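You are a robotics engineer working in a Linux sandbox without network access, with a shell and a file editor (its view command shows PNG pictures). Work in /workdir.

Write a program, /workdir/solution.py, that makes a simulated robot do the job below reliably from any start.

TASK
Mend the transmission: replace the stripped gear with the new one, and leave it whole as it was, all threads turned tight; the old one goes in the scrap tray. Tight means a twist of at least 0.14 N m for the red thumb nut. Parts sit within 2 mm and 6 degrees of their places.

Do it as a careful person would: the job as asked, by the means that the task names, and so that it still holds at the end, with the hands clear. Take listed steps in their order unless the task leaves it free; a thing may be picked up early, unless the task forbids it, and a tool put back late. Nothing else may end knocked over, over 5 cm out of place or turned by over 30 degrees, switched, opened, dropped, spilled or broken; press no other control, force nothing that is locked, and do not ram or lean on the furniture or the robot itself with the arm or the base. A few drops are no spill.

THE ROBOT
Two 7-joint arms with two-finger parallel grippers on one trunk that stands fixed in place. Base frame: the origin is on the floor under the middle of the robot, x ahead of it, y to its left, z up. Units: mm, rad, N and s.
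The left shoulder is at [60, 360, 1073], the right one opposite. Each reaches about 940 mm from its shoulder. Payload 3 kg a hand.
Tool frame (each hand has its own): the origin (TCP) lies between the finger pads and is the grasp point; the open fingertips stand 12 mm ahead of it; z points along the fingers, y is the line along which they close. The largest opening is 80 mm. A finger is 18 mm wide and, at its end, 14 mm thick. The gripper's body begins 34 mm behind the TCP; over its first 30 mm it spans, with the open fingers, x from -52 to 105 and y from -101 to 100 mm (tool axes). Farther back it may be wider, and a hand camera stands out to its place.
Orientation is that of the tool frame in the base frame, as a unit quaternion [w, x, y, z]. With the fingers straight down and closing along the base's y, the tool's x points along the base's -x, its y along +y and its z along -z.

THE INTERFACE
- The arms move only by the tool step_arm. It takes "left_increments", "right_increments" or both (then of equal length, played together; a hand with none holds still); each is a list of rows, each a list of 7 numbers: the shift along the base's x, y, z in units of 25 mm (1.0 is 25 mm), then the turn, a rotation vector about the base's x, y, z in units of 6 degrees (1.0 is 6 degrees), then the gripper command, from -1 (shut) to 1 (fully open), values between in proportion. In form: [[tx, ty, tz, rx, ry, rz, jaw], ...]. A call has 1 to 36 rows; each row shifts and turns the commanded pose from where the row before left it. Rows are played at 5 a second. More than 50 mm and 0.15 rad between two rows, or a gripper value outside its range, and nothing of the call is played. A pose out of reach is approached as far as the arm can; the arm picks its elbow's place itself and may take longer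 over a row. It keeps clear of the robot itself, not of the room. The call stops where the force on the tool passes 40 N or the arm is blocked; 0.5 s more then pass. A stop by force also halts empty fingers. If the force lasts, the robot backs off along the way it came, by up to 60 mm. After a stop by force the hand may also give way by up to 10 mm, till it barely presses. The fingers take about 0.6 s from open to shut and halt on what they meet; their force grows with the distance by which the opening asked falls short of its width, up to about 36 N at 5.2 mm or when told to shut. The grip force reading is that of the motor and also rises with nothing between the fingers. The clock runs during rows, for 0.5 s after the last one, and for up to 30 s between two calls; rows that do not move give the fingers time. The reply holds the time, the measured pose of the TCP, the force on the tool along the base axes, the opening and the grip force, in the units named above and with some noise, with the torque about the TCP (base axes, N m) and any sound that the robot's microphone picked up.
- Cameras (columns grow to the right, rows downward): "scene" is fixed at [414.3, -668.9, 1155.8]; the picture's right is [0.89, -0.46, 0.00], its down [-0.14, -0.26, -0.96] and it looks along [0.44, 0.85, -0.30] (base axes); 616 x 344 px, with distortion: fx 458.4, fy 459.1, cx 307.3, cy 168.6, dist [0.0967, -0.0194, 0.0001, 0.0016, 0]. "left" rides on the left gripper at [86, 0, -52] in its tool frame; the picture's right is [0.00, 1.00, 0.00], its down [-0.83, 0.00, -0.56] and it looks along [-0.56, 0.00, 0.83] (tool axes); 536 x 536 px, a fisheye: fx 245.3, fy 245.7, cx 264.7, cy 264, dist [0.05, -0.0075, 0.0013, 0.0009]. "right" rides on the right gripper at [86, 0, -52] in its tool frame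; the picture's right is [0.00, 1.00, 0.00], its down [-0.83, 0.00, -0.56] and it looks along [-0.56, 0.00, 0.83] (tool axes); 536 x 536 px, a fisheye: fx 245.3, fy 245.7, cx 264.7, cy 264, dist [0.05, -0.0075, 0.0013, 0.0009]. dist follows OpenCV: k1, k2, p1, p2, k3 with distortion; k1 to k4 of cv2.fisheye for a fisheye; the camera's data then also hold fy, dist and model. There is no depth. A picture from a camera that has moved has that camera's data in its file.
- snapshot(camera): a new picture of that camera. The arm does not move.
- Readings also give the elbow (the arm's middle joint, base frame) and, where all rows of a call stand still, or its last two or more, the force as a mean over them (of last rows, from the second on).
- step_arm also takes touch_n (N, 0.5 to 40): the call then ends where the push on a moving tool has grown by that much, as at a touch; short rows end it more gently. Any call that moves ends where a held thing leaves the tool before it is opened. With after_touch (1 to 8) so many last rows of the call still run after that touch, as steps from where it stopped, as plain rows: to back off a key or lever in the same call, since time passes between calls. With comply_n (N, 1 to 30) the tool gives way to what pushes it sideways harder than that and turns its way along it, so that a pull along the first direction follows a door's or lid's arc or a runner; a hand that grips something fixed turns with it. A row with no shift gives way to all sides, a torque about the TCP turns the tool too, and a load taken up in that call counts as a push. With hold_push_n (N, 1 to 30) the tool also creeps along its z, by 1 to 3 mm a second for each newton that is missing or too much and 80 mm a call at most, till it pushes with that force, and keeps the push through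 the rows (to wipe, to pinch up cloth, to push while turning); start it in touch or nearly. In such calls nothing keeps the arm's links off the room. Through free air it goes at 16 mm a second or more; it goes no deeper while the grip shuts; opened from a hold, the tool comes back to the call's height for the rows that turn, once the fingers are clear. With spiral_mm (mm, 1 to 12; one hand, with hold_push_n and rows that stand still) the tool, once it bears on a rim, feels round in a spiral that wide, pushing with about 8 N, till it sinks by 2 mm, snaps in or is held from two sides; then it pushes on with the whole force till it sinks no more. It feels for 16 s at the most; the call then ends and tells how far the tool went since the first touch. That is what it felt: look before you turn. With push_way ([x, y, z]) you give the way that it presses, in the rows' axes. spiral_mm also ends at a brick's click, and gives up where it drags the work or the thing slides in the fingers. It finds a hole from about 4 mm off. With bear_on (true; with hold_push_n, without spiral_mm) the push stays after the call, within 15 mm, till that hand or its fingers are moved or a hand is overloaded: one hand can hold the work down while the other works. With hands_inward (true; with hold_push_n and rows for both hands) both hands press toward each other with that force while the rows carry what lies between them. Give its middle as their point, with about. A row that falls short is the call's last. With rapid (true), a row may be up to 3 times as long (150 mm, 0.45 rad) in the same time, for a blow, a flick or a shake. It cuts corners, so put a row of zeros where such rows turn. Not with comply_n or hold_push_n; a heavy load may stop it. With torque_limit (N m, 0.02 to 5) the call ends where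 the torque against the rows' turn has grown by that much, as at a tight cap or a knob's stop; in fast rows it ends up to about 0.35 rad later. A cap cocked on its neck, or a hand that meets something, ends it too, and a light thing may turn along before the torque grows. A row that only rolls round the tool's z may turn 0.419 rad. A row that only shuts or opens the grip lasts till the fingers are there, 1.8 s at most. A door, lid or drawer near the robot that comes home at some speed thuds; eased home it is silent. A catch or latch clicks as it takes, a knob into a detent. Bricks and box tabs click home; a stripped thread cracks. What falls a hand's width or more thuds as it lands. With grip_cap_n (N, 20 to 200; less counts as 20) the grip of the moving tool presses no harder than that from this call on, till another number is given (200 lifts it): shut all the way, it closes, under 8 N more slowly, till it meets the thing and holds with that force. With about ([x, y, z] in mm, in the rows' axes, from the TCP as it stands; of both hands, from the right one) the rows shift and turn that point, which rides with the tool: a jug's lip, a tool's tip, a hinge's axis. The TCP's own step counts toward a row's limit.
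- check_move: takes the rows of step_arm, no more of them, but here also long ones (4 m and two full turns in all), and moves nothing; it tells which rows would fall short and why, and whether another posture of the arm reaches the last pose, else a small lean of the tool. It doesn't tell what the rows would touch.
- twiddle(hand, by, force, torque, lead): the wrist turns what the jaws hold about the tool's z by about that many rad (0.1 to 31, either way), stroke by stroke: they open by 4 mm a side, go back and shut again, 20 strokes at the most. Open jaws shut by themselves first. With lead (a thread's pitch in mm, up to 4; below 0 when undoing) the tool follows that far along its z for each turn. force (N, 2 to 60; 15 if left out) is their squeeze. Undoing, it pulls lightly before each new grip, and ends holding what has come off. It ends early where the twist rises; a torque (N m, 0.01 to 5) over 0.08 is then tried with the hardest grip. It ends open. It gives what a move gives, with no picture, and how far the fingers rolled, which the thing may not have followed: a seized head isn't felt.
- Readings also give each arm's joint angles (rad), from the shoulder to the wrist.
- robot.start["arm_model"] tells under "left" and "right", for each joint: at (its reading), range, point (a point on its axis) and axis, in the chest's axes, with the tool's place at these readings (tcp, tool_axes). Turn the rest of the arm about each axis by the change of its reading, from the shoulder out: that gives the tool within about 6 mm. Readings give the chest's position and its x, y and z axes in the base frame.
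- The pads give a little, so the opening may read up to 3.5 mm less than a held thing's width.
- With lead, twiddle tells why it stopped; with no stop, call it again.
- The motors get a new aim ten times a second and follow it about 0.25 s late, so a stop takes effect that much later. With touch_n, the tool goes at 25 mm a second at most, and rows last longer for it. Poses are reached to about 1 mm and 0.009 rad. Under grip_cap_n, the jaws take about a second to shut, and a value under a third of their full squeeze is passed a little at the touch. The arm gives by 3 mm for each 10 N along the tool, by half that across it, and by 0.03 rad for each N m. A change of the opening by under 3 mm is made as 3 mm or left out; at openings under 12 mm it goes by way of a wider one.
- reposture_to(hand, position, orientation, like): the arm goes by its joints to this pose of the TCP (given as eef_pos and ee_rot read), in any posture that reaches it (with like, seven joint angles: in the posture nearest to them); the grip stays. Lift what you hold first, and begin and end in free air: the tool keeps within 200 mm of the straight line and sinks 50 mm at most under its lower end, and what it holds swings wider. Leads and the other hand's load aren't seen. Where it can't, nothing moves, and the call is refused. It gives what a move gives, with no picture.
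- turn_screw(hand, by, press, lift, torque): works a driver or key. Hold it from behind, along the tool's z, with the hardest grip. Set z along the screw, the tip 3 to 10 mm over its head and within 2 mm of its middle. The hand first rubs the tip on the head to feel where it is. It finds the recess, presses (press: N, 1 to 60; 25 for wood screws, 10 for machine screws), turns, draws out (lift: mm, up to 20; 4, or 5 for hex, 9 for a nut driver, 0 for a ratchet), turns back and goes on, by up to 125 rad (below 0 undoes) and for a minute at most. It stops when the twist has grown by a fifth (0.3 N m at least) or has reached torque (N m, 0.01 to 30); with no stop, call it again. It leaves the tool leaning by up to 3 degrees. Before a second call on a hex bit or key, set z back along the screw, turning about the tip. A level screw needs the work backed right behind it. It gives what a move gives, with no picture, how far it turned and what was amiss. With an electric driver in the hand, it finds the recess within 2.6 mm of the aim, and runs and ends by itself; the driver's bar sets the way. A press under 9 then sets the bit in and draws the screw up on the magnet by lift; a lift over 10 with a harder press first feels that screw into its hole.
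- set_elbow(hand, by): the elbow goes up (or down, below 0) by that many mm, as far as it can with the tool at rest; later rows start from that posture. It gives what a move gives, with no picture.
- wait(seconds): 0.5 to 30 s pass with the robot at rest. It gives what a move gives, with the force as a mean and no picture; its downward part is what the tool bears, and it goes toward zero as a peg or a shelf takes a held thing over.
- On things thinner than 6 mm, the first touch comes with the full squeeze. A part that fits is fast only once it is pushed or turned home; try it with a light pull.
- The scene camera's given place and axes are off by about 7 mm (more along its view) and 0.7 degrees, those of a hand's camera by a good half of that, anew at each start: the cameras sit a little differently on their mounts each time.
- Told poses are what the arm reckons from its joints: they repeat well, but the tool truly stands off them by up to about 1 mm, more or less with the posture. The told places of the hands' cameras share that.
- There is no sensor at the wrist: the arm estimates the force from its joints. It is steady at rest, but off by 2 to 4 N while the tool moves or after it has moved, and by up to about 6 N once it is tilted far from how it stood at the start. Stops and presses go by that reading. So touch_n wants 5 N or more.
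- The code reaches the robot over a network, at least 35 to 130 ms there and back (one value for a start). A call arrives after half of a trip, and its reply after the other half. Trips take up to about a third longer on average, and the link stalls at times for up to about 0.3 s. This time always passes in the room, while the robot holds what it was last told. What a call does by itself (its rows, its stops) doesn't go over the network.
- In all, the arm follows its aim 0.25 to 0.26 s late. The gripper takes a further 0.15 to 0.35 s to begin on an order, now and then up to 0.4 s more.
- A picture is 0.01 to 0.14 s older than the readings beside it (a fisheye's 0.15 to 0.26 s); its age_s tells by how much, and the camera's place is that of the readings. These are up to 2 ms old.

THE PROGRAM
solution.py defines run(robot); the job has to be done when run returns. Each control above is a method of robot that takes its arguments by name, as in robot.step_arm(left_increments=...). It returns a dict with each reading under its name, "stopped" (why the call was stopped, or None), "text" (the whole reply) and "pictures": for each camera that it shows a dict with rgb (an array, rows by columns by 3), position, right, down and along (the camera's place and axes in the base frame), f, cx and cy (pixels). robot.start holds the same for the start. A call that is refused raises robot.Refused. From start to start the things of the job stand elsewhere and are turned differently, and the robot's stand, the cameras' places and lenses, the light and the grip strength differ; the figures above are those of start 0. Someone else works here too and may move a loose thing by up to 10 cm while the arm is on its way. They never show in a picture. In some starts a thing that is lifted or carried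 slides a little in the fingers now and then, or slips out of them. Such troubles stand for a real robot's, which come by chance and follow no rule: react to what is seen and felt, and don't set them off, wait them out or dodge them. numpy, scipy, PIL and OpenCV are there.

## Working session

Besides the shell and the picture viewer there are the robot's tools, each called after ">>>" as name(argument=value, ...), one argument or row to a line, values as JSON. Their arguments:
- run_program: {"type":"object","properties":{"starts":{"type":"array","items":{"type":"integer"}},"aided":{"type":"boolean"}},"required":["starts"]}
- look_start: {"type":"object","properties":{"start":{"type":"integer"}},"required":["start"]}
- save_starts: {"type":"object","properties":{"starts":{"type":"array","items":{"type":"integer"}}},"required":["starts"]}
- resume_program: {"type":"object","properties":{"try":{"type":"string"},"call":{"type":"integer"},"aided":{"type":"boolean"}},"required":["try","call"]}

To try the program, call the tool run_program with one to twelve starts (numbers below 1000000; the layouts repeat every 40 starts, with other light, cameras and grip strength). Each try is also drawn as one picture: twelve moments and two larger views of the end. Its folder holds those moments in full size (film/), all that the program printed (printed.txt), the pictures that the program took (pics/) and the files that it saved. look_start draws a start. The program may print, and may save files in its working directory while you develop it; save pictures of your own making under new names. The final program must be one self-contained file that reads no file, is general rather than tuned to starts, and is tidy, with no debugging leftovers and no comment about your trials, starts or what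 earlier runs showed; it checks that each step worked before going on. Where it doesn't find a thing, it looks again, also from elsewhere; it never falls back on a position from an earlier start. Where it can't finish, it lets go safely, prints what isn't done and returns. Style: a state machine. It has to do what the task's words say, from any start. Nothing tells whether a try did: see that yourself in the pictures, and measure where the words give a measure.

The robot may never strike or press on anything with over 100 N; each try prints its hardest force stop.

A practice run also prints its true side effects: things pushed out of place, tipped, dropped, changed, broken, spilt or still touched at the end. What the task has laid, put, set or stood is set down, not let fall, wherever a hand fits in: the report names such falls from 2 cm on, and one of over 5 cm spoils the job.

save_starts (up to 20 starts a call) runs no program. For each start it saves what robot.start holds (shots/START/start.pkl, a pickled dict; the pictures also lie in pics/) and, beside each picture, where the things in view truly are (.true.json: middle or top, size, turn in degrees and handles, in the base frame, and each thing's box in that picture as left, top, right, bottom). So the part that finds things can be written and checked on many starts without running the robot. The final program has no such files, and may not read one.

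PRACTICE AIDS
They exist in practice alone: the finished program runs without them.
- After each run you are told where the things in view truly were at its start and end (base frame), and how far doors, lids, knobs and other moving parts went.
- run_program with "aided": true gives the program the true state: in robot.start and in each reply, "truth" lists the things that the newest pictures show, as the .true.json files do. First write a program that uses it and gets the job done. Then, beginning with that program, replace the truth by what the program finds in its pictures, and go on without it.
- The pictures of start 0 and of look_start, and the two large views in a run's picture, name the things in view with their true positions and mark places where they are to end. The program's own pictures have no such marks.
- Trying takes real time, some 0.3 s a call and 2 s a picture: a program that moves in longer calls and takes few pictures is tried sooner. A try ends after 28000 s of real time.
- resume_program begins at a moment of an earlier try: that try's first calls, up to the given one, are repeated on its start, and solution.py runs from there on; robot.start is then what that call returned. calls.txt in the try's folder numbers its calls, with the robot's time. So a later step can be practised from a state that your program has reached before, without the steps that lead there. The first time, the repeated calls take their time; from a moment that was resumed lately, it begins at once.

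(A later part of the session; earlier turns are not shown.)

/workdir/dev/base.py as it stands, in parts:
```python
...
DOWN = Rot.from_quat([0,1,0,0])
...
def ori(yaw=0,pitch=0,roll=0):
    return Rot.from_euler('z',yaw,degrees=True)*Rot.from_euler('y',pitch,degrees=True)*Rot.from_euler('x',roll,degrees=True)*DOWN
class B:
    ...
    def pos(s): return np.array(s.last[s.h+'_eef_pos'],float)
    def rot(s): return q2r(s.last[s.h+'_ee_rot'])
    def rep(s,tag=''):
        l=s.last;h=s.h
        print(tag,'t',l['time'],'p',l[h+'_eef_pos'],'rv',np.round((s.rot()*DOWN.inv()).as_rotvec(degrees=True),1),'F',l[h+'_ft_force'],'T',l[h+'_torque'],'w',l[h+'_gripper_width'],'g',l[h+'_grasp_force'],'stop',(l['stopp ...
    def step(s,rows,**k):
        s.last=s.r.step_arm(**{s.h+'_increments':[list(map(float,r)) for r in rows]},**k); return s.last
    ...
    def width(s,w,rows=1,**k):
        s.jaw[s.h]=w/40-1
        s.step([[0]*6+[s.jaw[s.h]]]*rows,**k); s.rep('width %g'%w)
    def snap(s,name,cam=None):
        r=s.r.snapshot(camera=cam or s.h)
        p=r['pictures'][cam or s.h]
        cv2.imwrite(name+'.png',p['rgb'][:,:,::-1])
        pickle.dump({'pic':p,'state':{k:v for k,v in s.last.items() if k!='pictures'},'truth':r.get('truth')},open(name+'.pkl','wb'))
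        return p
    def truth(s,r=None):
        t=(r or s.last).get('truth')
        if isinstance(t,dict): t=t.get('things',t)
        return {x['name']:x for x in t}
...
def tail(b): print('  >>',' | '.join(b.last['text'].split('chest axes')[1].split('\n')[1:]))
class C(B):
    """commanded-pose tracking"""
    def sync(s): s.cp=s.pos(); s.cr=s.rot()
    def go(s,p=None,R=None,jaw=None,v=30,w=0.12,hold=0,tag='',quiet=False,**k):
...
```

View /workdir/m.png

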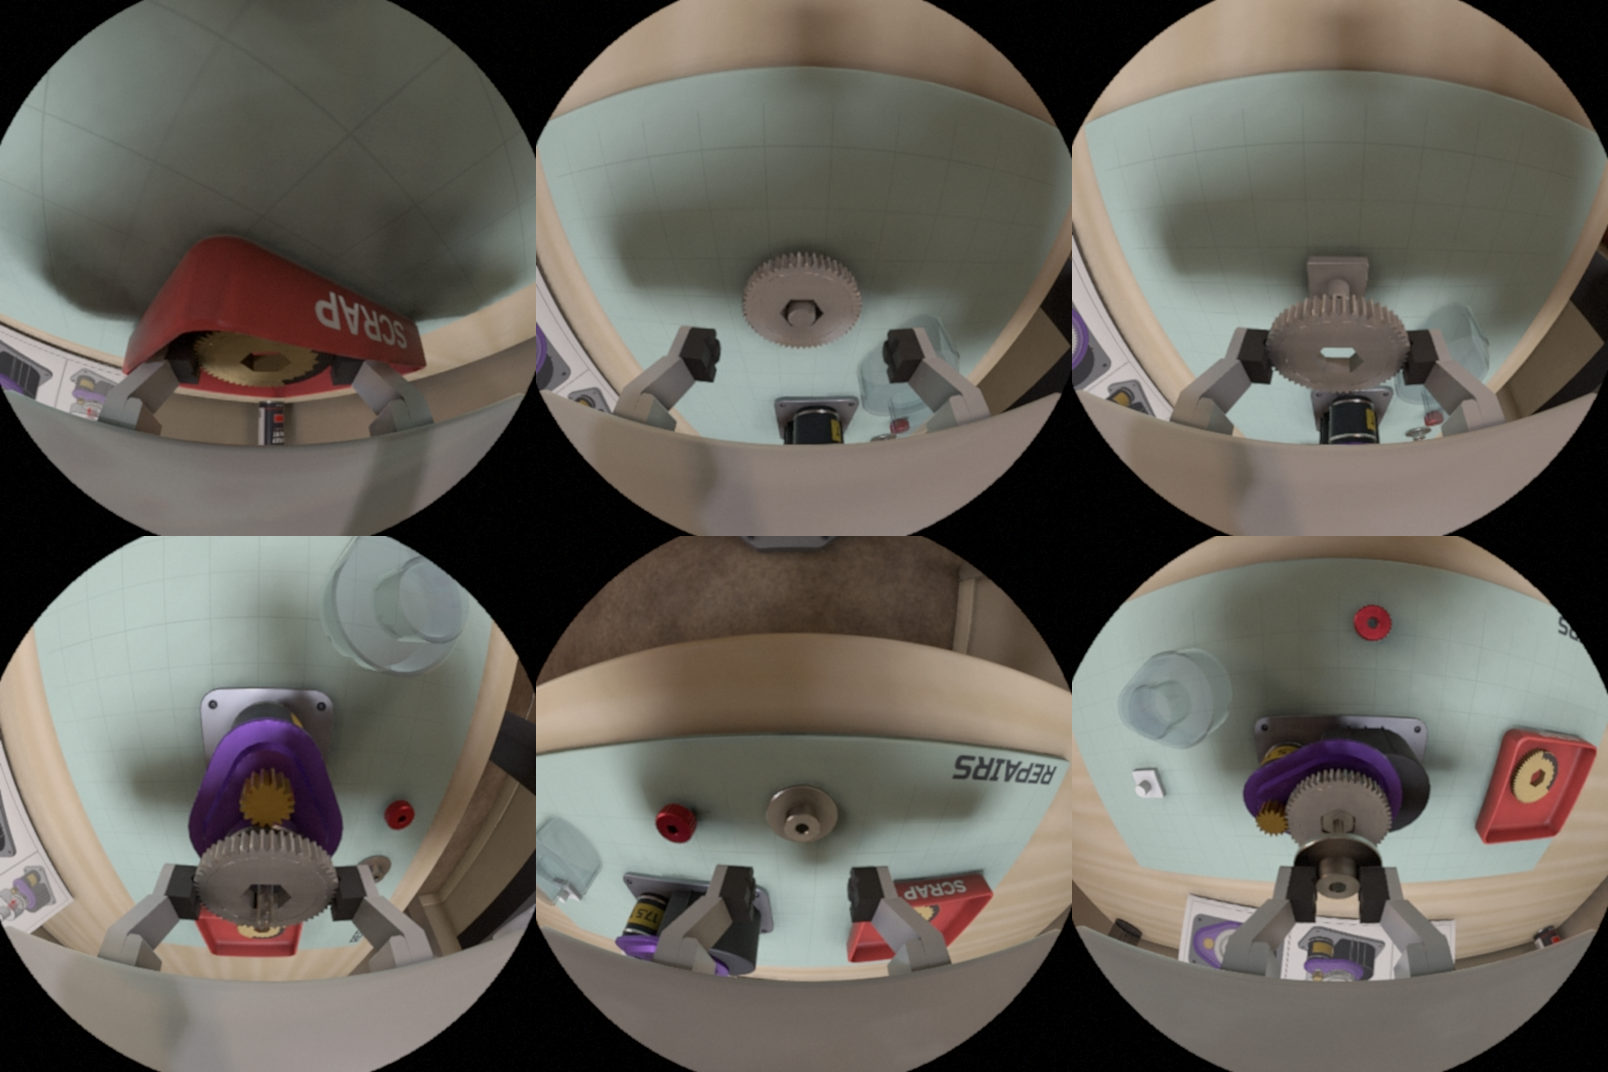

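```bash
cd /workdir; cat > dev/e9.py <<'E'
def run(robot):
    b=C(robot)
    b.last=robot.wait(seconds=0.5); b.sync()
    b.jaw['right']=-1
    N=np.array([734.5,-50.5,841.])
    def T(*ns):
        T=b.truth(); print('      ',[(n,T[n]['centre'],T[n]['yaw'],T[n]['tilt']) for n in ns+('transmission',) if n in T])
    b.go([N[0]+.3,N[1],866]); b.go([N[0]+.3,N[1],835],v=1.5,touch_n=6); T('pressure plate')
    b.width(36,rows=2); b.go([N[0],N[1],880]); b.snap('g0')
    b.go([635.5,-30,880],jaw=0); b.go([635.5,-30,800]); b.snap('g1'); b.go([635.5,-30,762],v=5); b.width(0,rows=2); b.snap('g2')
    b.go([635.5,-30,880]); b.go([N[0],N[1],880]); b.go([N[0],N[1],866],v=4); b.snap('g3'); T('red thumb nut')
    for dx,dy in [(2,0),(0,2),(1,0),(-1,0),(0,1),(0,-1),(0,0)]:
        b.go([N[0]+dx,N[1]+dy,866],quiet=True)
        b.go([N[0]+dx,N[1]+dy,845],v=1,touch_n=6,tag=f'ins {dx} {dy}'); T('red thumb nut')
        if dx or dy: b.go([N[0]+dx,N[1]+dy,866],v=4,quiet=True)
    b.snap('g4')
    print(b.last["right joints allow a turn about the tool's z of"])
    for i in range(4):
        b.last=robot.twiddle(hand='right',by=(6.28,31,31,31)[i],force=20,lead=1.0,torque=0.2); b.rep('tw'); tail(b); T('red thumb nut'); print(b.last['right_joint angles'])
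        if b.last['stopped']: break
    print({k:v for k,v in b.last.items() if not k.startswith(('left','right','truth','text'))})
    b.snap('g5')
E
cat dev/base.py dev/e9.py > solution.py
```

```text
(no output)
```

>>> resume_program(
  try="runs/012_start2",
  call=159,
  aided=true,
)

```text
start 2: the program ran to its end; ended at 634 s after 42 calls; force stops 0; side effects: none; picture: runs/013_start2/film.png
truly, at the start (base frame, mm): new gear middle [750.0, -230.0, 759.0], turned -90.0 degrees; pressure plate middle [735.0, -50.0, 828.0], turned -90.0 degrees; red thumb nut middle [735.0, -50.0, 841.0], turned -90.0 degrees; clear gear hood middle [735.0, -60.0, 828.0], turned -90.0 degrees; stripped gear middle [735.0, -50.0, 818.0], turned -90.0 degrees; spur scrap top [750.0, 145.0, 752.0], turned -90.0 degrees; scrap tray middle [750.0, 145.0, 760.0], turned -90.0 degrees; transmission middle [735.0, -48.0, 797.0], turned -90.0 degrees
truly, at the end (base frame, mm): new gear middle [733.0, -51.0, 818.0], turned -93.0 degrees; pressure plate middle [733.0, -51.0, 828.0], turned -94.0 degrees; red thumb nut middle [733.0, -52.0, 841.0], turned -63.0 degrees; clear gear hood middle [675.0, -169.0, 774.0], turned -90.0 degrees; stripped gear middle [736.0, 133.0, 756.0], turned -140.0 degrees; spur scrap top [749.0, 139.0, 752.0], turned -88.0 degrees; transmission middle [733.0, -50.0, 797.0], turned -92.0 degrees; repair board middle [740.0, -50.0, 753.0], turned -90.0 degrees; scrap tray middle [749.0, 139.0, 760.0], turned -88.0 degrees; transmission leaflet middle [1072.0, -77.0, 873.0], turned -99.0 degrees
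34.6, -48.5, 858.9] rv [ 0.1 -0.1  0.2] F [-1.0, 0.8, 2.7] T [-0.01, -0.29, -0.08] w 21.1 g 17.1 stop stopped in row 13 (right hand): the forc snd None
       [('red thumb nut', [734.0, -48.0, 854.0], 75.0, 1), ('transmission', [734.0, -49.0, 797.0], -91.0, 0)]
ins 0 -1 t 446.4 p [734.7, -50.9, 852.3] rv [ 0.1 -0.1  0.2] F [-0.6, 1.0, 2.2] T [-0.03, -0.2, 0.03] w 20.8 g 16.9 stop stopped in row 18 (right hand): the forc snd None
       [('red thumb nut', [734.0, -51.0, 847.0], 75.0, 0), ('transmission', [734.0, -49.0, 797.0], -91.0, 0)]
ins 0 0 t 451.7 p [734.0, -50.6, 858.2] rv [ 0.1 -0.1  0.2] F [-1.8, 0.8, 2.9] T [-0.11, -0.17, -0.03] w 20.8 g 17.2 stop stopped in row 12 (right hand): the forc snd None
       [('red thumb nut', [733.0, -50.0, 853.0], 75.0, 0), ('transmission', [733.0, -49.0, 797.0], -91.0, 0)]
[1.92, -4.363]
tw t 480.1 p [733.4, -51.7, 857.5] rv [ 0.3 -0.1  0.5] F [-0.6, 1.0, 2.5] T [-0.14, 0.02, -0.23] w 33.0 g 0.1 stop  snd None
  >> fingers rolled: 6.283 | strokes: 4
       [('red thumb nut', [733.0, -51.0, 846.0], 75.0, 0), ('transmission', [733.0, -49.0, 797.0], -91.0, 0)]
[0.4, 0.848, 0.038, 1.344, -0.03, 0.948, 0.435]
tw t 543.3 p [733.2, -52.0, 852.8] rv [  0.6  -0.1 -89.7] F [-1.5, 1.0, 1.9] T [-0.21, -0.02, -0.15] w 33.0 g 0.0 stop  snd None
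  >> fingers rolled: 17.279 | strokes: 7
       [('red thumb nut', [733.0, -51.0, 843.0], 165.0, 0), ('transmission', [733.0, -49.0, 797.0], -91.0, 0)]
[0.606, 0.866, -0.239, 1.353, 0.227, 0.939, 1.881]
tw t 606.9 p [733.2, -52.0, 848.7] rv [  0.3  -0.3 -90.2] F [-0.7, 0.5, 2.4] T [0.01, -0.18, 0.01] w 33.0 g 0.1 stop  snd None
  >> fingers rolled: 15.708 | strokes: 6
       [('red thumb nut', [733.0, -52.0, 841.0], -15.0, 0), ('transmission', [733.0, -50.0, 797.0], -92.0, 0)]
[0.607, 0.878, -0.243, 1.34, 0.227, 0.946, 1.892]
tw t 633.8 p [733.2, -51.8, 848.6] rv [-0.4  0.1 68.4] F [-0.2, 1.9, 2.1] T [-0.19, -0.08, -0.12] w 33.0 g 0.1 stop the twist at the wrist rose to the torqu snd None
  >> fingers rolled: 1.257 | strokes: 2 | stopped: the twist at the wrist rose to the torque asked for
       [('red thumb nut', [733.0, -52.0, 841.0], -63.0, 0), ('transmission', [733.0, -50.0, 797.0], -92.0, 0)]
[0.255, 0.881, 0.241, 1.332, -0.236, 0.956, -0.646]
{'stopped': 'the twist at the wrist rose to the torque asked for', 'time': 633.8, 'chest position': [-0.0, -0.2, 1072.9], 'chest axes': [[1.0, 0.0, 0.0], [0.0, 1.0, 0.0], [0.0, 0.0, 1.0]], 'fingers rolled': 1.257, 'strokes': 2, 'pictures': {}}
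```

```bash
cd /workdir; R=$(ls -d runs/* | tail -1); head -30 $R/printed.txt | cut -c1-170; cd $R; tail -5 calls.txt
```

```text
go t 400.2 p [734.8, -50.8, 866.3] rv [ 0.1 -0.1  0.2] F [0.5, 0.2, 2.1] T [0.11, -0.11, -0.01] w 17.2 g 20.6 stop  snd None
go t 403.5 p [734.9, -50.5, 851.2] rv [ 0.1 -0.1  0.2] F [-0.2, -1.1, 3.1] T [0.17, -0.18, 0.15] w 17.2 g 20.1 stop stopped in row 13 (right hand): the forc snd None
       [('pressure plate', [734.0, -50.0, 840.0], -90.0, 0), ('transmission', [734.0, -49.0, 797.0], -91.0, 0)]
width 36 t 404.9 p [734.8, -50.2, 851.2] rv [ 0.1 -0.1  0.2] F [-0.4, -0.3, 2.9] T [0.19, -0.17, 0.15] w 36.0 g 0.0 stop  snd None
go t 405.7 p [734.4, -50.5, 878.6] rv [0.1 0.  0.2] F [-1.1, -0.4, 0.4] T [0.08, 0.0, -0.1] w 36.0 g 0.1 stop  snd None
go t 407.3 p [635.2, -30.0, 879.2] rv [ 0.1 -0.3  0.2] F [-0.1, 0.8, 0.6] T [-0.12, 0.03, 0.05] w 40.3 g 0.0 stop  snd None
go t 408.4 p [635.0, -29.4, 799.7] rv [ 0.1 -0.1  0.2] F [0.1, 2.1, 2.5] T [-0.15, 0.03, -0.02] w 40.3 g 0.1 stop  snd None
go t 410.8 p [635.5, -29.8, 761.4] rv [ 0.1 -0.1  0.2] F [-1.0, 0.8, 1.8] T [-0.05, -0.24, 0.09] w 40.3 g 0.1 stop  snd None
width 0 t 413.0 p [635.5, -29.9, 761.5] rv [ 0.1 -0.1  0.2] F [-1.0, 0.9, 1.8] T [-0.05, -0.22, 0.09] w 21.1 g 16.7 stop  snd None
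go t 414.5 p [635.2, -29.7, 879.1] rv [ 0.  -0.1  0.2] F [0.1, -0.3, 2.4] T [-0.12, -0.01, 0.14] w 21.1 g 17.0 stop  snd None
go t 415.8 p [734.6, -49.7, 879.8] rv [ 0.1 -0.1  0.2] F [-1.6, -0.4, 1.4] T [-0.1, -0.43, 0.06] w 21.1 g 16.8 stop  snd None
go t 417.2 p [734.4, -49.9, 865.4] rv [ 0.1 -0.1  0.2] F [-1.1, 0.2, 2.0] T [-0.04, -0.46, 0.19] w 21.1 g 17.2 stop  snd None
       [('red thumb nut', [734.0, -49.0, 860.0], 75.0, 1), ('transmission', [734.0, -49.0, 797.0], -91.0, 0)]
ins 2 0 t 420.9 p [736.6, -49.6, 859.0] rv [ 0.1 -0.1  0.2] F [0.1, -0.4, 2.6] T [0.0, -0.26, 0.09] w 21.1 g 16.1 stop stopped in row 11 (right hand): the forc snd None
       [('red thumb nut', [736.0, -49.0, 854.0], 75.0, 1), ('transmission', [734.0, -49.0, 797.0], -91.0, 0)]
ins 0 2 t 425.7 p [734.7, -48.0, 859.1] rv [ 0.1 -0.1  0.2] F [-1.1, 0.1, 2.2] T [0.02, -0.25, 0.07] w 21.1 g 17.1 stop stopped in row 12 (right hand): the forc snd None
       [('red thumb nut', [734.0, -48.0, 854.0], 75.0, 1), ('transmission', [734.0, -49.0, 797.0], -91.0, 0)]
ins 1 0 t 430.4 p [735.2, -49.8, 858.2] rv [ 0.1 -0.1  0.2] F [-1.3, 0.1, 2.4] T [-0.06, -0.18, 0.18] w 21.1 g 17.3 stop stopped in row 12 (right hand): the forc snd None
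       [('red thumb nut', [735.0, -50.0, 853.0], 75.0, 1), ('transmission', [734.0, -49.0, 797.0], -91.0, 0)]
ins -1 0 t 435.3 p [734.3, -50.6, 857.6] rv [ 0.1 -0.1  0.2] F [-0.8, 0.6, 3.2] T [-0.08, -0.19, 0.01] w 21.1 g 16.8 stop stopped in row 12 (right hand): the forc snd Non
       [('red thumb nut', [734.0, -50.0, 852.0], 75.0, 1), ('transmission', [734.0, -49.0, 797.0], -91.0, 0)]
ins 0 1 t 440.4 p [734.6, -48.5, 858.9] rv [ 0.1 -0.1  0.2] F [-1.0, 0.8, 2.7] T [-0.01, -0.29, -0.08] w 21.1 g 17.1 stop stopped in row 13 (right hand): the forc snd Non
       [('red thumb nut', [734.0, -48.0, 854.0], 75.0, 1), ('transmission', [734.0, -49.0, 797.0], -91.0, 0)]
ins 0 -1 t 446.4 p [734.7, -50.9, 852.3] rv [ 0.1 -0.1  0.2] F [-0.6, 1.0, 2.2] T [-0.03, -0.2, 0.03] w 20.8 g 16.9 stop stopped in row 18 (right hand): the forc snd None
       [('red thumb nut', [734.0, -51.0, 847.0], 75.0, 0), ('transmission', [734.0, -49.0, 797.0], -91.0, 0)]
ins 0 0 t 451.7 p [734.0, -50.6, 858.2] rv [ 0.1 -0.1  0.2] F [-1.8, 0.8, 2.9] T [-0.11, -0.17, -0.03] w 20.8 g 17.2 stop stopped in row 12 (right hand): the forc snd Non
       [('red thumb nut', [733.0, -50.0, 853.0], 75.0, 0), ('transmission', [733.0, -49.0, 797.0], -91.0, 0)]
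[1.92, -4.363]
tw t 480.1 p [733.4, -51.7, 857.5] rv [ 0.3 -0.1  0.5] F [-0.6, 1.0, 2.5] T [-0.14, 0.02, -0.23] w 33.0 g 0.1 stop  snd None
  >> fingers rolled: 6.283 | strokes: 4
197 480.1 s twiddle
198 543.3 s twiddle
199 606.9 s twiddle
200 633.8 s twiddle
201 633.9 s snapshot
```

```bash
cd /workdir; cat > dev/e10.py <<'E'
def run(robot):
    b=C(robot)
    b.last=robot.wait(seconds=0.5); b.sync()
    def T(*ns):
        T=b.truth(); return [(T[n]['centre'],T[n]['yaw']) for n in ns+('transmission',) if n in T]
    b.jaw['right']=33/40-1
    b.go(b.cp+[0,0,-2.5],v=2)
    b.width(0,rows=3,grip_cap_n=200)
    R0=b.cr
    for a in list(range(0,-41,-2))+list(range(-38,1,4)):
        b.go(R=Rot.from_euler('z',a,degrees=True)*R0,quiet=True,hold=2)
        l=b.last
        print(a,np.round((b.rot()*R0.inv()).as_rotvec(degrees=True)[2],1),l['right_torque'],l['right_ft_force'],l['right_gripper_width'],l['right_grasp_force'],T('red thumb nut'),[k for k in l if 'sound' in k or 'hear' in k], l['stopped'])
    print(l['text'])
E
cat dev/base.py dev/e10.py > solution.py
```

```text
(no output)
```

>>> resume_program(
  try="runs/013_start2",
  call=201,
  aided=true,
)

```text
start 2: the program ran to its end; ended at 675 s after 34 calls; force stops 0; side effects: spur nut is still touched; picture: runs/014_start2/film.png
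truly, at the start (base frame, mm): new gear middle [750.0, -230.0, 759.0], turned -90.0 degrees; pressure plate middle [735.0, -50.0, 828.0], turned -90.0 degrees; red thumb nut middle [735.0, -50.0, 841.0], turned -90.0 degrees; clear gear hood middle [735.0, -60.0, 828.0], turned -90.0 degrees; stripped gear middle [735.0, -50.0, 818.0], turned -90.0 degrees; spur scrap top [750.0, 145.0, 752.0], turned -90.0 degrees; scrap tray middle [750.0, 145.0, 760.0], turned -90.0 degrees; transmission middle [735.0, -48.0, 797.0], turned -90.0 degrees
truly, at the end (base frame, mm): new gear middle [733.0, -52.0, 818.0], turned -104.0 degrees; pressure plate middle [733.0, -51.0, 828.0], turned -106.0 degrees; red thumb nut middle [733.0, -52.0, 841.0], turned -72.0 degrees; clear gear hood middle [675.0, -169.0, 774.0], turned -90.0 degrees; stripped gear middle [736.0, 133.0, 756.0], turned -140.0 degrees; spur scrap top [749.0, 139.0, 752.0], turned -88.0 degrees; transmission middle [733.0, -50.0, 797.0], turned -102.0 degrees; repair board middle [740.0, -50.0, 753.0], turned -90.0 degrees; scrap tray middle [749.0, 139.0, 760.0], turned -88.0 degrees; transmission leaflet middle [1072.0, -77.0, 873.0], turned -99.0 degrees
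2.0, 841.0], -98.0), ([733.0, -50.0, 797.0], -104.0)] [] None
-38 -37.7 [0.09, -0.18, 0.02] [-2.3, 1.2, 1.5] 20.8 41.4 [([733.0, -52.0, 841.0], -100.0), ([733.0, -50.0, 797.0], -105.0)] [] None
-40 -39.6 [0.16, -0.26, -0.03] [-0.7, 1.6, 0.5] 20.8 42.3 [([732.0, -52.0, 841.0], -101.0), ([733.0, -50.0, 797.0], -106.0)] [] None
-38 -38.1 [0.4, -0.13, -0.25] [-0.6, 0.7, 0.8] 20.5 42.6 [([733.0, -52.0, 841.0], -101.0), ([733.0, -50.0, 797.0], -106.0)] [] None
-34 -34.6 [0.18, -0.2, -0.24] [-1.2, 0.7, 0.1] 20.5 41.5 [([733.0, -52.0, 841.0], -101.0), ([733.0, -50.0, 797.0], -106.0)] [] None
-30 -30.3 [0.02, -0.21, -0.24] [-1.2, 2.5, 1.2] 20.5 41.7 [([732.0, -52.0, 841.0], -99.0), ([733.0, -50.0, 797.0], -105.0)] [] None
-26 -26.2 [-0.18, -0.3, -0.1] [-2.7, 2.3, 2.1] 20.5 42.3 [([732.0, -52.0, 841.0], -96.0), ([733.0, -50.0, 797.0], -104.0)] [] None
-22 -22.4 [-0.2, -0.21, -0.13] [0.8, 2.6, 1.1] 20.5 41.4 [([732.0, -52.0, 841.0], -92.0), ([733.0, -50.0, 797.0], -103.0)] [] None
-18 -18.2 [-0.07, -0.13, -0.06] [0.3, 2.5, 2.1] 20.5 41.7 [([733.0, -52.0, 841.0], -88.0), ([733.0, -50.0, 797.0], -103.0)] [] None
-14 -14.3 [-0.04, -0.34, -0.16] [-1.3, 1.7, 2.4] 20.5 42.3 [([732.0, -52.0, 841.0], -84.0), ([733.0, -50.0, 797.0], -103.0)] [] None
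-10 -10.0 [-0.08, -0.18, -0.2] [-0.9, 1.4, 2.3] 20.5 42.0 [([732.0, -52.0, 841.0], -80.0), ([733.0, -50.0, 797.0], -103.0)] [] None
-6 -6.3 [-0.13, -0.11, -0.14] [-2.1, 0.9, 4.6] 20.5 42.0 [([732.0, -52.0, 841.0], -76.0), ([733.0, -50.0, 797.0], -103.0)] [] None
-2 -2.1 [-0.2, -0.21, -0.11] [-4.4, 1.5, 6.4] 20.5 41.9 [([733.0, -52.0, 841.0], -72.0), ([733.0, -50.0, 797.0], -102.0)] [] None
time: 674.5
left_eef_pos: [515.7, 214.2, 1058.4]
left_ee_rot: [0.0, 0.0, 1.0, 0.0]
left_ft_force: [0.7, -1.3, -0.7]
left_mean force: [0.7, -1.41, -0.67]
left_torque: [0.14, 0.04, -0.03]
left_gripper_width: 79.9
left_grasp_force: 0.1
left_joint angles: [0.197, -0.192, 0.108, 2.321, 0.024, 1.011, 0.291]
left_elbow: [78.1, 346.9, 1398.9]
right_eef_pos: [733.3, -51.8, 846.7]
right_ee_rot: [-0.003, -0.547, 0.837, -0.003]
right_ft_force: [-4.4, 1.5, 6.4]
right_mean force: [-4.32, 1.55, 6.32]
right_torque: [-0.2, -0.21, -0.11]
right_gripper_width: 20.5
right_grasp_force: 41.9
right_joint angles: [0.262, 0.885, 0.234, 1.33, -0.229, 0.956, -0.614]
right_elbow: [340.0, -265.2, 1210.9]
right joints allow a turn about the tool's z of: [2.967, -3.316]
chest position: [-0.2, -0.2, 1072.9]
chest axes: [[1.0, 0.0, 0.0002], [0.0, 1.0, 0.0], [-0.0002, 0.0, 1.0]]
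```

```bash
cd /workdir; R=$(ls -d runs/* | tail -1); head -36 $R/printed.txt | cut -c1-170
```

```text
go t 636.0 p [733.4, -51.9, 846.3] rv [-0.4  0.1 68.4] F [0.1, 1.9, 2.4] T [-0.24, -0.09, -0.06] w 33.0 g 0.0 stop  snd None
width 0 t 637.6 p [733.4, -51.9, 846.3] rv [-0.4  0.1 68.5] F [0.2, 1.7, 2.5] T [-0.25, -0.11, -0.03] w 20.8 g 41.7 stop  snd None
0 0.1 [-0.19, -0.08, -0.01] [0.4, 1.6, 2.5] 20.8 42.3 [([733.0, -52.0, 841.0], -63.0), ([733.0, -50.0, 797.0], -92.0)] [] None
-2 -1.8 [-0.28, -0.11, 0.04] [0.4, 2.8, 2.6] 20.8 41.9 [([733.0, -52.0, 841.0], -65.0), ([733.0, -50.0, 797.0], -92.0)] [] None
-4 -3.8 [-0.12, -0.17, 0.05] [0.0, 2.6, 2.8] 20.8 42.5 [([733.0, -52.0, 841.0], -67.0), ([733.0, -50.0, 797.0], -92.0)] [] None
-6 -5.7 [0.05, -0.15, 0.05] [-0.5, 2.1, 2.7] 20.8 42.1 [([733.0, -52.0, 841.0], -69.0), ([733.0, -50.0, 797.0], -92.0)] [] None
-8 -7.9 [-0.02, -0.21, 0.08] [-1.1, 1.6, 3.1] 20.8 41.9 [([732.0, -52.0, 841.0], -71.0), ([733.0, -50.0, 797.0], -93.0)] [] None
-10 -9.8 [0.14, -0.11, 0.13] [-0.1, 1.7, 2.3] 20.8 42.4 [([732.0, -52.0, 841.0], -73.0), ([732.0, -50.0, 797.0], -93.0)] [] None
-12 -11.7 [-0.01, -0.11, 0.03] [-2.8, 0.0, 3.1] 20.8 41.9 [([732.0, -52.0, 841.0], -75.0), ([732.0, -50.0, 797.0], -94.0)] [] None
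-14 -13.9 [-0.1, -0.18, 0.11] [-1.0, 2.6, 3.2] 20.8 41.9 [([733.0, -51.0, 841.0], -77.0), ([733.0, -50.0, 797.0], -95.0)] [] None
-16 -15.7 [0.03, -0.17, -0.02] [-2.0, 1.6, 3.6] 20.8 42.1 [([733.0, -52.0, 841.0], -79.0), ([733.0, -50.0, 797.0], -95.0)] [] None
-18 -17.6 [-0.06, -0.3, 0.03] [-2.6, 2.2, 4.4] 20.8 42.2 [([733.0, -52.0, 841.0], -81.0), ([733.0, -50.0, 797.0], -96.0)] [] None
-20 -19.9 [-0.2, -0.25, 0.01] [-2.3, 1.1, 4.8] 20.8 42.5 [([733.0, -52.0, 841.0], -83.0), ([733.0, -50.0, 797.0], -96.0)] [] None
-22 -21.9 [-0.06, -0.15, 0.06] [-0.6, 1.5, 2.7] 20.8 42.0 [([733.0, -52.0, 841.0], -85.0), ([733.0, -50.0, 797.0], -97.0)] [] None
-24 -23.7 [-0.1, -0.11, 0.06] [0.3, 2.8, 2.7] 20.8 42.2 [([733.0, -52.0, 841.0], -87.0), ([733.0, -50.0, 797.0], -97.0)] [] None
-26 -25.8 [-0.03, -0.16, 0.06] [-0.9, 1.2, 2.8] 20.8 42.4 [([732.0, -52.0, 841.0], -89.0), ([733.0, -50.0, 797.0], -98.0)] [] None
-28 -28.0 [-0.05, -0.14, 0.05] [-3.2, 2.1, 2.7] 20.8 41.7 [([732.0, -52.0, 841.0], -91.0), ([733.0, -50.0, 797.0], -100.0)] [] None
-30 -29.9 [0.11, -0.18, 0.08] [-1.5, 2.1, 2.3] 20.8 41.7 [([733.0, -52.0, 841.0], -92.0), ([733.0, -50.0, 797.0], -101.0)] [] None
-32 -31.7 [0.26, -0.07, 0.04] [-1.2, 0.5, 2.1] 20.8 41.7 [([733.0, -52.0, 841.0], -94.0), ([734.0, -50.0, 797.0], -102.0)] [] None
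-34 -33.8 [0.34, -0.13, 0.06] [-2.3, 1.4, 2.3] 20.8 41.8 [([733.0, -52.0, 841.0], -96.0), ([733.0, -50.0, 797.0], -103.0)] [] None
-36 -35.7 [0.07, -0.2, 0.06] [-1.4, 2.5, 1.1] 20.8 41.7 [([733.0, -52.0, 841.0], -98.0), ([733.0, -50.0, 797.0], -104.0)] [] None
-38 -37.7 [0.09, -0.18, 0.02] [-2.3, 1.2, 1.5] 20.8 41.4 [([733.0, -52.0, 841.0], -100.0), ([733.0, -50.0, 797.0], -105.0)] [] None
-40 -39.6 [0.16, -0.26, -0.03] [-0.7, 1.6, 0.5] 20.8 42.3 [([732.0, -52.0, 841.0], -101.0), ([733.0, -50.0, 797.0], -106.0)] [] None
-38 -38.1 [0.4, -0.13, -0.25] [-0.6, 0.7, 0.8] 20.5 42.6 [([733.0, -52.0, 841.0], -101.0), ([733.0, -50.0, 797.0], -106.0)] [] None
-34 -34.6 [0.18, -0.2, -0.24] [-1.2, 0.7, 0.1] 20.5 41.5 [([733.0, -52.0, 841.0], -101.0), ([733.0, -50.0, 797.0], -106.0)] [] None
-30 -30.3 [0.02, -0.21, -0.24] [-1.2, 2.5, 1.2] 20.5 41.7 [([732.0, -52.0, 841.0], -99.0), ([733.0, -50.0, 797.0], -105.0)] [] None
-26 -26.2 [-0.18, -0.3, -0.1] [-2.7, 2.3, 2.1] 20.5 42.3 [([732.0, -52.0, 841.0], -96.0), ([733.0, -50.0, 797.0], -104.0)] [] None
-22 -22.4 [-0.2, -0.21, -0.13] [0.8, 2.6, 1.1] 20.5 41.4 [([732.0, -52.0, 841.0], -92.0), ([733.0, -50.0, 797.0], -103.0)] [] None
-18 -18.2 [-0.07, -0.13, -0.06] [0.3, 2.5, 2.1] 20.5 41.7 [([733.0, -52.0, 841.0], -88.0), ([733.0, -50.0, 797.0], -103.0)] [] None
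-14 -14.3 [-0.04, -0.34, -0.16] [-1.3, 1.7, 2.4] 20.5 42.3 [([732.0, -52.0, 841.0], -84.0), ([733.0, -50.0, 797.0], -103.0)] [] None
-10 -10.0 [-0.08, -0.18, -0.2] [-0.9, 1.4, 2.3] 20.5 42.0 [([732.0, -52.0, 841.0], -80.0), ([733.0, -50.0, 797.0], -103.0)] [] None
-6 -6.3 [-0.13, -0.11, -0.14] [-2.1, 0.9, 4.6] 20.5 42.0 [([732.0, -52.0, 841.0], -76.0), ([733.0, -50.0, 797.0], -103.0)] [] None
-2 -2.1 [-0.2, -0.21, -0.11] [-4.4, 1.5, 6.4] 20.5 41.9 [([733.0, -52.0, 841.0], -72.0), ([733.0, -50.0, 797.0], -102.0)] [] None
time: 674.5
left_eef_pos: [515.7, 214.2, 1058.4]
left_ee_rot: [0.0, 0.0, 1.0, 0.0]
```

```bash
cd /workdir; cat > dev/e11.py <<'E'
def run(robot):
    b=C(robot)
    b.last=robot.wait(seconds=0.5); b.sync()
    def T(*ns):
        T=b.truth(); n=T['red thumb nut']; t=T['transmission']; return n['centre'],n['yaw'],t['yaw'],'rel',(n['yaw']-t['yaw']+180)%360-180
    b.jaw['right']=33/40-1
    b.go(R=ori(0));b.go(R=ori(120))
    b.go([b.cp[0],b.cp[1],845.5],v=2)
    b.width(0,rows=3,grip_cap_n=200)
    R0=b.cr
    for a in range(0,61,10):
        b.go(R=Rot.from_euler('z',a,degrees=True)*R0,quiet=True)
    b.go(b.cp+[0,0,-4],v=2)
    for a in list(range(55,-180,-5)):
        b.go(R=Rot.from_euler('z',a,degrees=True)*R0,quiet=True,hold=0)
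        l=b.last
        print(a,np.round((b.rot()*R0.inv()).as_rotvec(degrees=True)[2],1),b.pos()[2],l['right_torque'],l['right_ft_force'],l['right_gripper_width'],T(),' '.join(l['text'].split('chest axes')[1].split('\n')[1:]))
E
cat dev/base.py dev/e11.py > solution.py
```

```text
(no output)
```

>>> resume_program(
  try="runs/013_start2",
  call=201,
  aided=true,
)

```text
start 2: the program ran to its end; ended at 689 s after 60 calls; force stops 0; side effects: spur nut is still touched; picture: runs/015_start2/film.png
truly, at the start (base frame, mm): new gear middle [750.0, -230.0, 759.0], turned -90.0 degrees; pressure plate middle [735.0, -50.0, 828.0], turned -90.0 degrees; red thumb nut middle [735.0, -50.0, 841.0], turned -90.0 degrees; clear gear hood middle [735.0, -60.0, 828.0], turned -90.0 degrees; stripped gear middle [735.0, -50.0, 818.0], turned -90.0 degrees; spur scrap top [750.0, 145.0, 752.0], turned -90.0 degrees; scrap tray middle [750.0, 145.0, 760.0], turned -90.0 degrees; transmission middle [735.0, -48.0, 797.0], turned -90.0 degrees
truly, at the end (base frame, mm): new gear middle [732.0, -51.0, 818.0], turned -123.0 degrees; pressure plate middle [732.0, -51.0, 828.0], turned -127.0 degrees; red thumb nut middle [732.0, -51.0, 841.0], turned -125.0 degrees; clear gear hood middle [675.0, -169.0, 774.0], turned -90.0 degrees; stripped gear middle [736.0, 133.0, 756.0], turned -140.0 degrees; spur scrap top [749.0, 140.0, 752.0], turned -88.0 degrees; transmission middle [733.0, -49.0, 797.0], turned -119.0 degrees; repair board middle [740.0, -50.0, 753.0], turned -90.0 degrees; scrap tray middle [749.0, 140.0, 760.0], turned -88.0 degrees; transmission leaflet middle [1072.0, -77.0, 873.0], turned -99.0 degrees
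.0, 'rel', -2.0) 
-70 -69.9 842.8 [-0.12, -0.19, 0.1] [-2.4, 1.4, 4.9] 20.8 ([733.0, -52.0, 841.0], -95.0, -92.0, 'rel', -3.0) 
-75 -75.0 842.7 [-0.26, -0.28, -0.09] [-1.7, 0.6, 5.1] 20.8 ([733.0, -52.0, 841.0], -95.0, -92.0, 'rel', -3.0) 
-80 -79.8 842.6 [-0.2, -0.43, 0.06] [-2.5, 1.3, 5.0] 20.5 ([733.0, -52.0, 841.0], -95.0, -92.0, 'rel', -3.0) 
-85 -84.3 842.4 [-0.23, -0.34, 0.23] [-2.5, 0.8, 6.4] 20.8 ([733.0, -52.0, 841.0], -95.0, -93.0, 'rel', -2.0) 
-90 -89.4 842.3 [-0.18, -0.3, 0.21] [-1.8, 1.4, 5.6] 20.8 ([733.0, -52.0, 841.0], -96.0, -93.0, 'rel', -3.0) 
-95 -94.7 842.2 [-0.12, -0.27, 0.16] [-2.5, 2.1, 5.4] 21.1 ([733.0, -52.0, 841.0], -97.0, -93.0, 'rel', -4.0) 
-100 -99.6 842.0 [-0.08, -0.22, -0.02] [-1.9, 0.5, 4.7] 21.1 ([733.0, -52.0, 841.0], -97.0, -93.0, 'rel', -4.0) 
-105 -105.1 842.0 [0.06, 0.07, 0.04] [-0.3, 0.3, 3.7] 20.8 ([733.0, -52.0, 841.0], -97.0, -93.0, 'rel', -4.0) 
-110 -109.9 842.0 [-0.17, -0.09, 0.16] [-1.5, 2.1, 4.1] 20.5 ([733.0, -52.0, 841.0], -97.0, -93.0, 'rel', -4.0) 
-115 -114.7 841.9 [-0.11, -0.2, 0.23] [-1.9, 0.6, 3.3] 20.5 ([733.0, -52.0, 841.0], -98.0, -94.0, 'rel', -4.0) 
-120 -119.5 841.9 [0.04, -0.13, 0.17] [-4.1, -0.8, 4.0] 20.8 ([733.0, -52.0, 841.0], -102.0, -97.0, 'rel', -5.0) 
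-125 -124.7 841.8 [-0.24, -0.13, 0.1] [-1.2, 2.5, 2.9] 20.8 ([733.0, -52.0, 841.0], -105.0, -101.0, 'rel', -4.0) 
-130 -129.6 841.7 [-0.06, -0.2, 0.1] [-1.7, 0.8, 2.0] 20.8 ([732.0, -51.0, 841.0], -109.0, -104.0, 'rel', -5.0) 
-135 -134.5 841.7 [0.1, -0.29, 0.18] [-3.6, 0.2, 2.5] 20.8 ([732.0, -51.0, 841.0], -112.0, -107.0, 'rel', -5.0) 
-140 -139.5 841.6 [-0.03, -0.07, 0.1] [-0.8, 1.2, 2.5] 20.8 ([732.0, -51.0, 841.0], -115.0, -110.0, 'rel', -5.0) 
-145 -144.7 841.6 [-0.11, 0.23, 0.01] [0.4, 0.6, 2.6] 20.8 ([732.0, -52.0, 841.0], -117.0, -112.0, 'rel', -5.0) 
-150 -149.7 841.6 [0.03, 0.17, 0.05] [-1.4, -0.2, 3.7] 21.1 ([732.0, -52.0, 841.0], -118.0, -112.0, 'rel', -6.0) 
-155 -154.7 841.6 [0.0, -0.03, 0.02] [-0.5, 0.1, 1.8] 20.8 ([732.0, -52.0, 841.0], -118.0, -112.0, 'rel', -6.0) 
-160 -159.6 841.5 [-0.14, -0.05, -0.01] [-1.9, 0.1, 3.3] 20.5 ([732.0, -52.0, 841.0], -118.0, -112.0, 'rel', -6.0) 
-165 -164.7 841.5 [-0.02, -0.2, 0.13] [-2.2, 0.6, 3.4] 20.5 ([732.0, -52.0, 841.0], -119.0, -113.0, 'rel', -6.0) 
-170 -169.5 841.5 [-0.08, -0.28, 0.08] [-2.2, 1.0, 2.5] 20.5 ([732.0, -51.0, 841.0], -122.0, -116.0, 'rel', -6.0) 
-175 -174.8 841.4 [-0.08, -0.15, 0.08] [-1.1, -0.5, 1.5] 20.8 ([732.0, -51.0, 841.0], -125.0, -119.0, 'rel', -6.0)
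```

```bash
cd /workdir; R=$(ls -d runs/* | tail -1); head -36 $R/printed.txt | cut -c1-170
```

```text
go t 637.6 p [733.4, -52.3, 848.8] rv [ 0.2  0.2 -0.2] F [-0.2, 1.0, 2.4] T [-0.12, -0.11, 0.03] w 33.0 g 0.1 stop  snd None
go t 641.9 p [733.4, -52.5, 848.8] rv [ -0.    0.3 119.7] F [-1.1, 1.5, 2.4] T [-0.17, -0.21, -0.02] w 33.0 g 0.2 stop  snd None
go t 642.9 p [733.5, -52.4, 845.2] rv [-1.000e-01  3.000e-01  1.199e+02] F [-1.0, 0.8, 2.2] T [-0.07, -0.23, 0.02] w 33.0 g 0.1 stop  snd None
width 0 t 644.4 p [733.5, -52.5, 845.2] rv [-1.000e-01  3.000e-01  1.199e+02] F [-1.1, 0.9, 2.2] T [-0.07, -0.26, 0.03] w 21.1 g 42.1 stop  snd None
go t 652.2 p [733.2, -52.2, 845.5] rv [   0.5    0.2 -179.8] F [-3.7, -1.4, 10.1] T [-0.03, 0.0, 0.07] w 20.8 g 42.1 stop  snd None
55 55.0 845.5 [-0.16, -0.15, 0.15] [-4.8, 0.5, 9.7] 20.8 ([733.0, -52.0, 841.0], -20.0, -92.0, 'rel', 72.0) 
50 50.0 845.4 [-0.1, -0.17, 0.18] [-4.0, -0.1, 8.8] 20.8 ([733.0, -52.0, 841.0], -25.0, -92.0, 'rel', 67.0) 
45 45.3 845.4 [-0.07, -0.01, 0.05] [-3.5, 0.0, 9.5] 20.8 ([733.0, -52.0, 841.0], -29.0, -92.0, 'rel', 63.0) 
40 40.1 845.3 [-0.06, 0.02, 0.01] [-2.9, -0.7, 9.4] 20.8 ([733.0, -52.0, 841.0], -34.0, -92.0, 'rel', 58.0) 
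35 35.2 845.3 [-0.04, 0.03, 0.01] [-3.8, -0.5, 10.1] 20.8 ([733.0, -52.0, 841.0], -39.0, -92.0, 'rel', 53.0) 
30 30.3 845.2 [-0.02, -0.04, 0.01] [-4.0, -0.8, 9.9] 20.8 ([733.0, -52.0, 841.0], -44.0, -92.0, 'rel', 48.0) 
25 25.3 845.2 [-0.03, -0.05, 0.07] [-4.0, 0.2, 9.3] 20.8 ([733.0, -52.0, 841.0], -49.0, -92.0, 'rel', 43.0) 
20 20.4 845.2 [0.07, -0.14, 0.11] [-5.8, -0.2, 10.3] 20.8 ([733.0, -52.0, 841.0], -54.0, -92.0, 'rel', 38.0) 
15 15.4 845.1 [-0.06, -0.14, 0.04] [-3.9, 0.4, 8.0] 20.8 ([733.0, -52.0, 841.0], -59.0, -92.0, 'rel', 33.0) 
10 10.3 845.1 [-0.14, -0.11, 0.09] [-4.1, 0.2, 9.8] 20.8 ([733.0, -52.0, 841.0], -64.0, -92.0, 'rel', 28.0) 
5 5.3 845.1 [-0.07, -0.2, 0.08] [-4.3, 0.5, 9.0] 20.8 ([733.0, -52.0, 841.0], -69.0, -92.0, 'rel', 23.0) 
0 0.6 845.0 [-0.13, -0.01, 0.01] [-4.0, -0.7, 9.6] 20.8 ([733.0, -52.0, 841.0], -73.0, -92.0, 'rel', 19.0) 
-5 -4.5 845.0 [-0.07, -0.18, 0.07] [-2.7, -0.2, 8.8] 20.8 ([733.0, -52.0, 841.0], -77.0, -92.0, 'rel', 15.0) 
-10 -9.4 844.9 [0.01, -0.04, 0.04] [-2.2, 0.6, 7.4] 20.8 ([733.0, -52.0, 841.0], -82.0, -92.0, 'rel', 10.0) 
-15 -14.3 844.9 [-0.23, -0.08, 0.09] [-1.2, 1.3, 7.9] 20.8 ([733.0, -52.0, 841.0], -86.0, -92.0, 'rel', 6.0) 
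-20 -19.1 844.8 [0.0, -0.08, 0.12] [-3.1, 0.3, 8.8] 20.8 ([733.0, -52.0, 841.0], -90.0, -92.0, 'rel', 2.0) 
-25 -24.5 844.5 [-0.14, -0.1, 0.16] [-3.5, 1.7, 8.1] 21.1 ([733.0, -52.0, 841.0], -92.0, -92.0, 'rel', 0.0) 
-30 -29.6 844.3 [-0.06, -0.09, 0.11] [-3.3, 1.2, 7.4] 21.1 ([733.0, -52.0, 841.0], -92.0, -92.0, 'rel', 0.0) 
-35 -34.6 844.1 [-0.05, 0.04, 0.12] [-2.0, 1.2, 5.7] 21.1 ([733.0, -52.0, 841.0], -93.0, -92.0, 'rel', -1.0) 
-40 -39.8 843.6 [-0.18, -0.03, 0.08] [-2.1, 2.0, 4.5] 20.8 ([733.0, -52.0, 841.0], -93.0, -92.0, 'rel', -1.0) 
-45 -45.0 843.3 [-0.24, -0.04, 0.14] [-1.4, 1.4, 6.7] 20.5 ([733.0, -52.0, 841.0], -93.0, -92.0, 'rel', -1.0) 
-50 -49.7 843.2 [-0.2, 0.01, 0.21] [-1.7, 1.0, 6.1] 20.5 ([733.0, -52.0, 841.0], -93.0, -92.0, 'rel', -1.0) 
-55 -54.5 843.1 [-0.08, -0.21, 0.22] [-1.5, 0.5, 5.5] 20.8 ([733.0, -52.0, 841.0], -93.0, -92.0, 'rel', -1.0) 
-60 -59.5 843.1 [-0.01, -0.16, 0.16] [-2.5, 1.3, 6.9] 20.8 ([733.0, -52.0, 841.0], -94.0, -92.0, 'rel', -2.0) 
-65 -64.6 842.9 [-0.06, -0.12, 0.03] [-1.7, 0.1, 4.8] 21.1 ([733.0, -52.0, 841.0], -94.0, -92.0, 'rel', -2.0) 
-70 -69.9 842.8 [-0.12, -0.19, 0.1] [-2.4, 1.4, 4.9] 20.8 ([733.0, -52.0, 841.0], -95.0, -92.0, 'rel', -3.0) 
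-75 -75.0 842.7 [-0.26, -0.28, -0.09] [-1.7, 0.6, 5.1] 20.8 ([733.0, -52.0, 841.0], -95.0, -92.0, 'rel', -3.0) 
-80 -79.8 842.6 [-0.2, -0.43, 0.06] [-2.5, 1.3, 5.0] 20.5 ([733.0, -52.0, 841.0], -95.0, -92.0, 'rel', -3.0) 
-85 -84.3 842.4 [-0.23, -0.34, 0.23] [-2.5, 0.8, 6.4] 20.8 ([733.0, -52.0, 841.0], -95.0, -93.0, 'rel', -2.0) 
-90 -89.4 842.3 [-0.18, -0.3, 0.21] [-1.8, 1.4, 5.6] 20.8 ([733.0, -52.0, 841.0], -96.0, -93.0, 'rel', -3.0) 
-95 -94.7 842.2 [-0.12, -0.27, 0.16] [-2.5, 2.1, 5.4] 21.1 ([733.0, -52.0, 841.0], -97.0, -93.0, 'rel', -4.0) 
```

```bash
cd /workdir; cat > dev/e12.py <<'E'
def run(robot):
    b=C(robot)
    b.last=robot.wait(seconds=0.5); b.sync()
    def T(*ns):
        T=b.truth(); n=T['red thumb nut']; t=T['transmission']; return n['centre'],n['yaw'],t['yaw'],'rel',(n['yaw']-t['yaw']+180)%360-180
    def yaw(): return (b.rot()*DOWN.inv()).as_rotvec(degrees=True)[2]
    def roll(a,per,**k):
        y0=yaw()
        n=int(abs(a)/per); b.step([[0,0,0,0,0,a/n/6,b.jaw['right']]]*n,**k)
        l=b.last
        print('roll',a,per,k,'went',round(yaw()-y0,1),'Tz',l['right_torque'][2],'Fz',l['right_ft_force'][2],T(),(l['stopped'] or '')[:60])
    b.jaw['right']=33/40-1
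    b.go(R=ori(120))
    for lim in (0.03,0.06,0.1,0.15,0.2):
        for rep in range(2):
            roll(-40,3,torque_limit=lim); b.sync(); b.go(R=ori(120),quiet=True)
    b.go([733.3,-52.2,845.5],v=2)
    b.width(0,rows=3,grip_cap_n=200)
    roll(50,5); b.sync()
    b.go(b.cp+[0,0,-4],v=2)
    for lim in (0.06,0.1,0.14,0.14,0.18,0.18,0.22,0.22,0.26,0.26,0.3,0.35):
        roll(-60 if lim<0.2 else -24,3,torque_limit=lim)
        if yaw()<-60: break
E
cat dev/base.py dev/e12.py > solution.py
```

```text
(no output)
```

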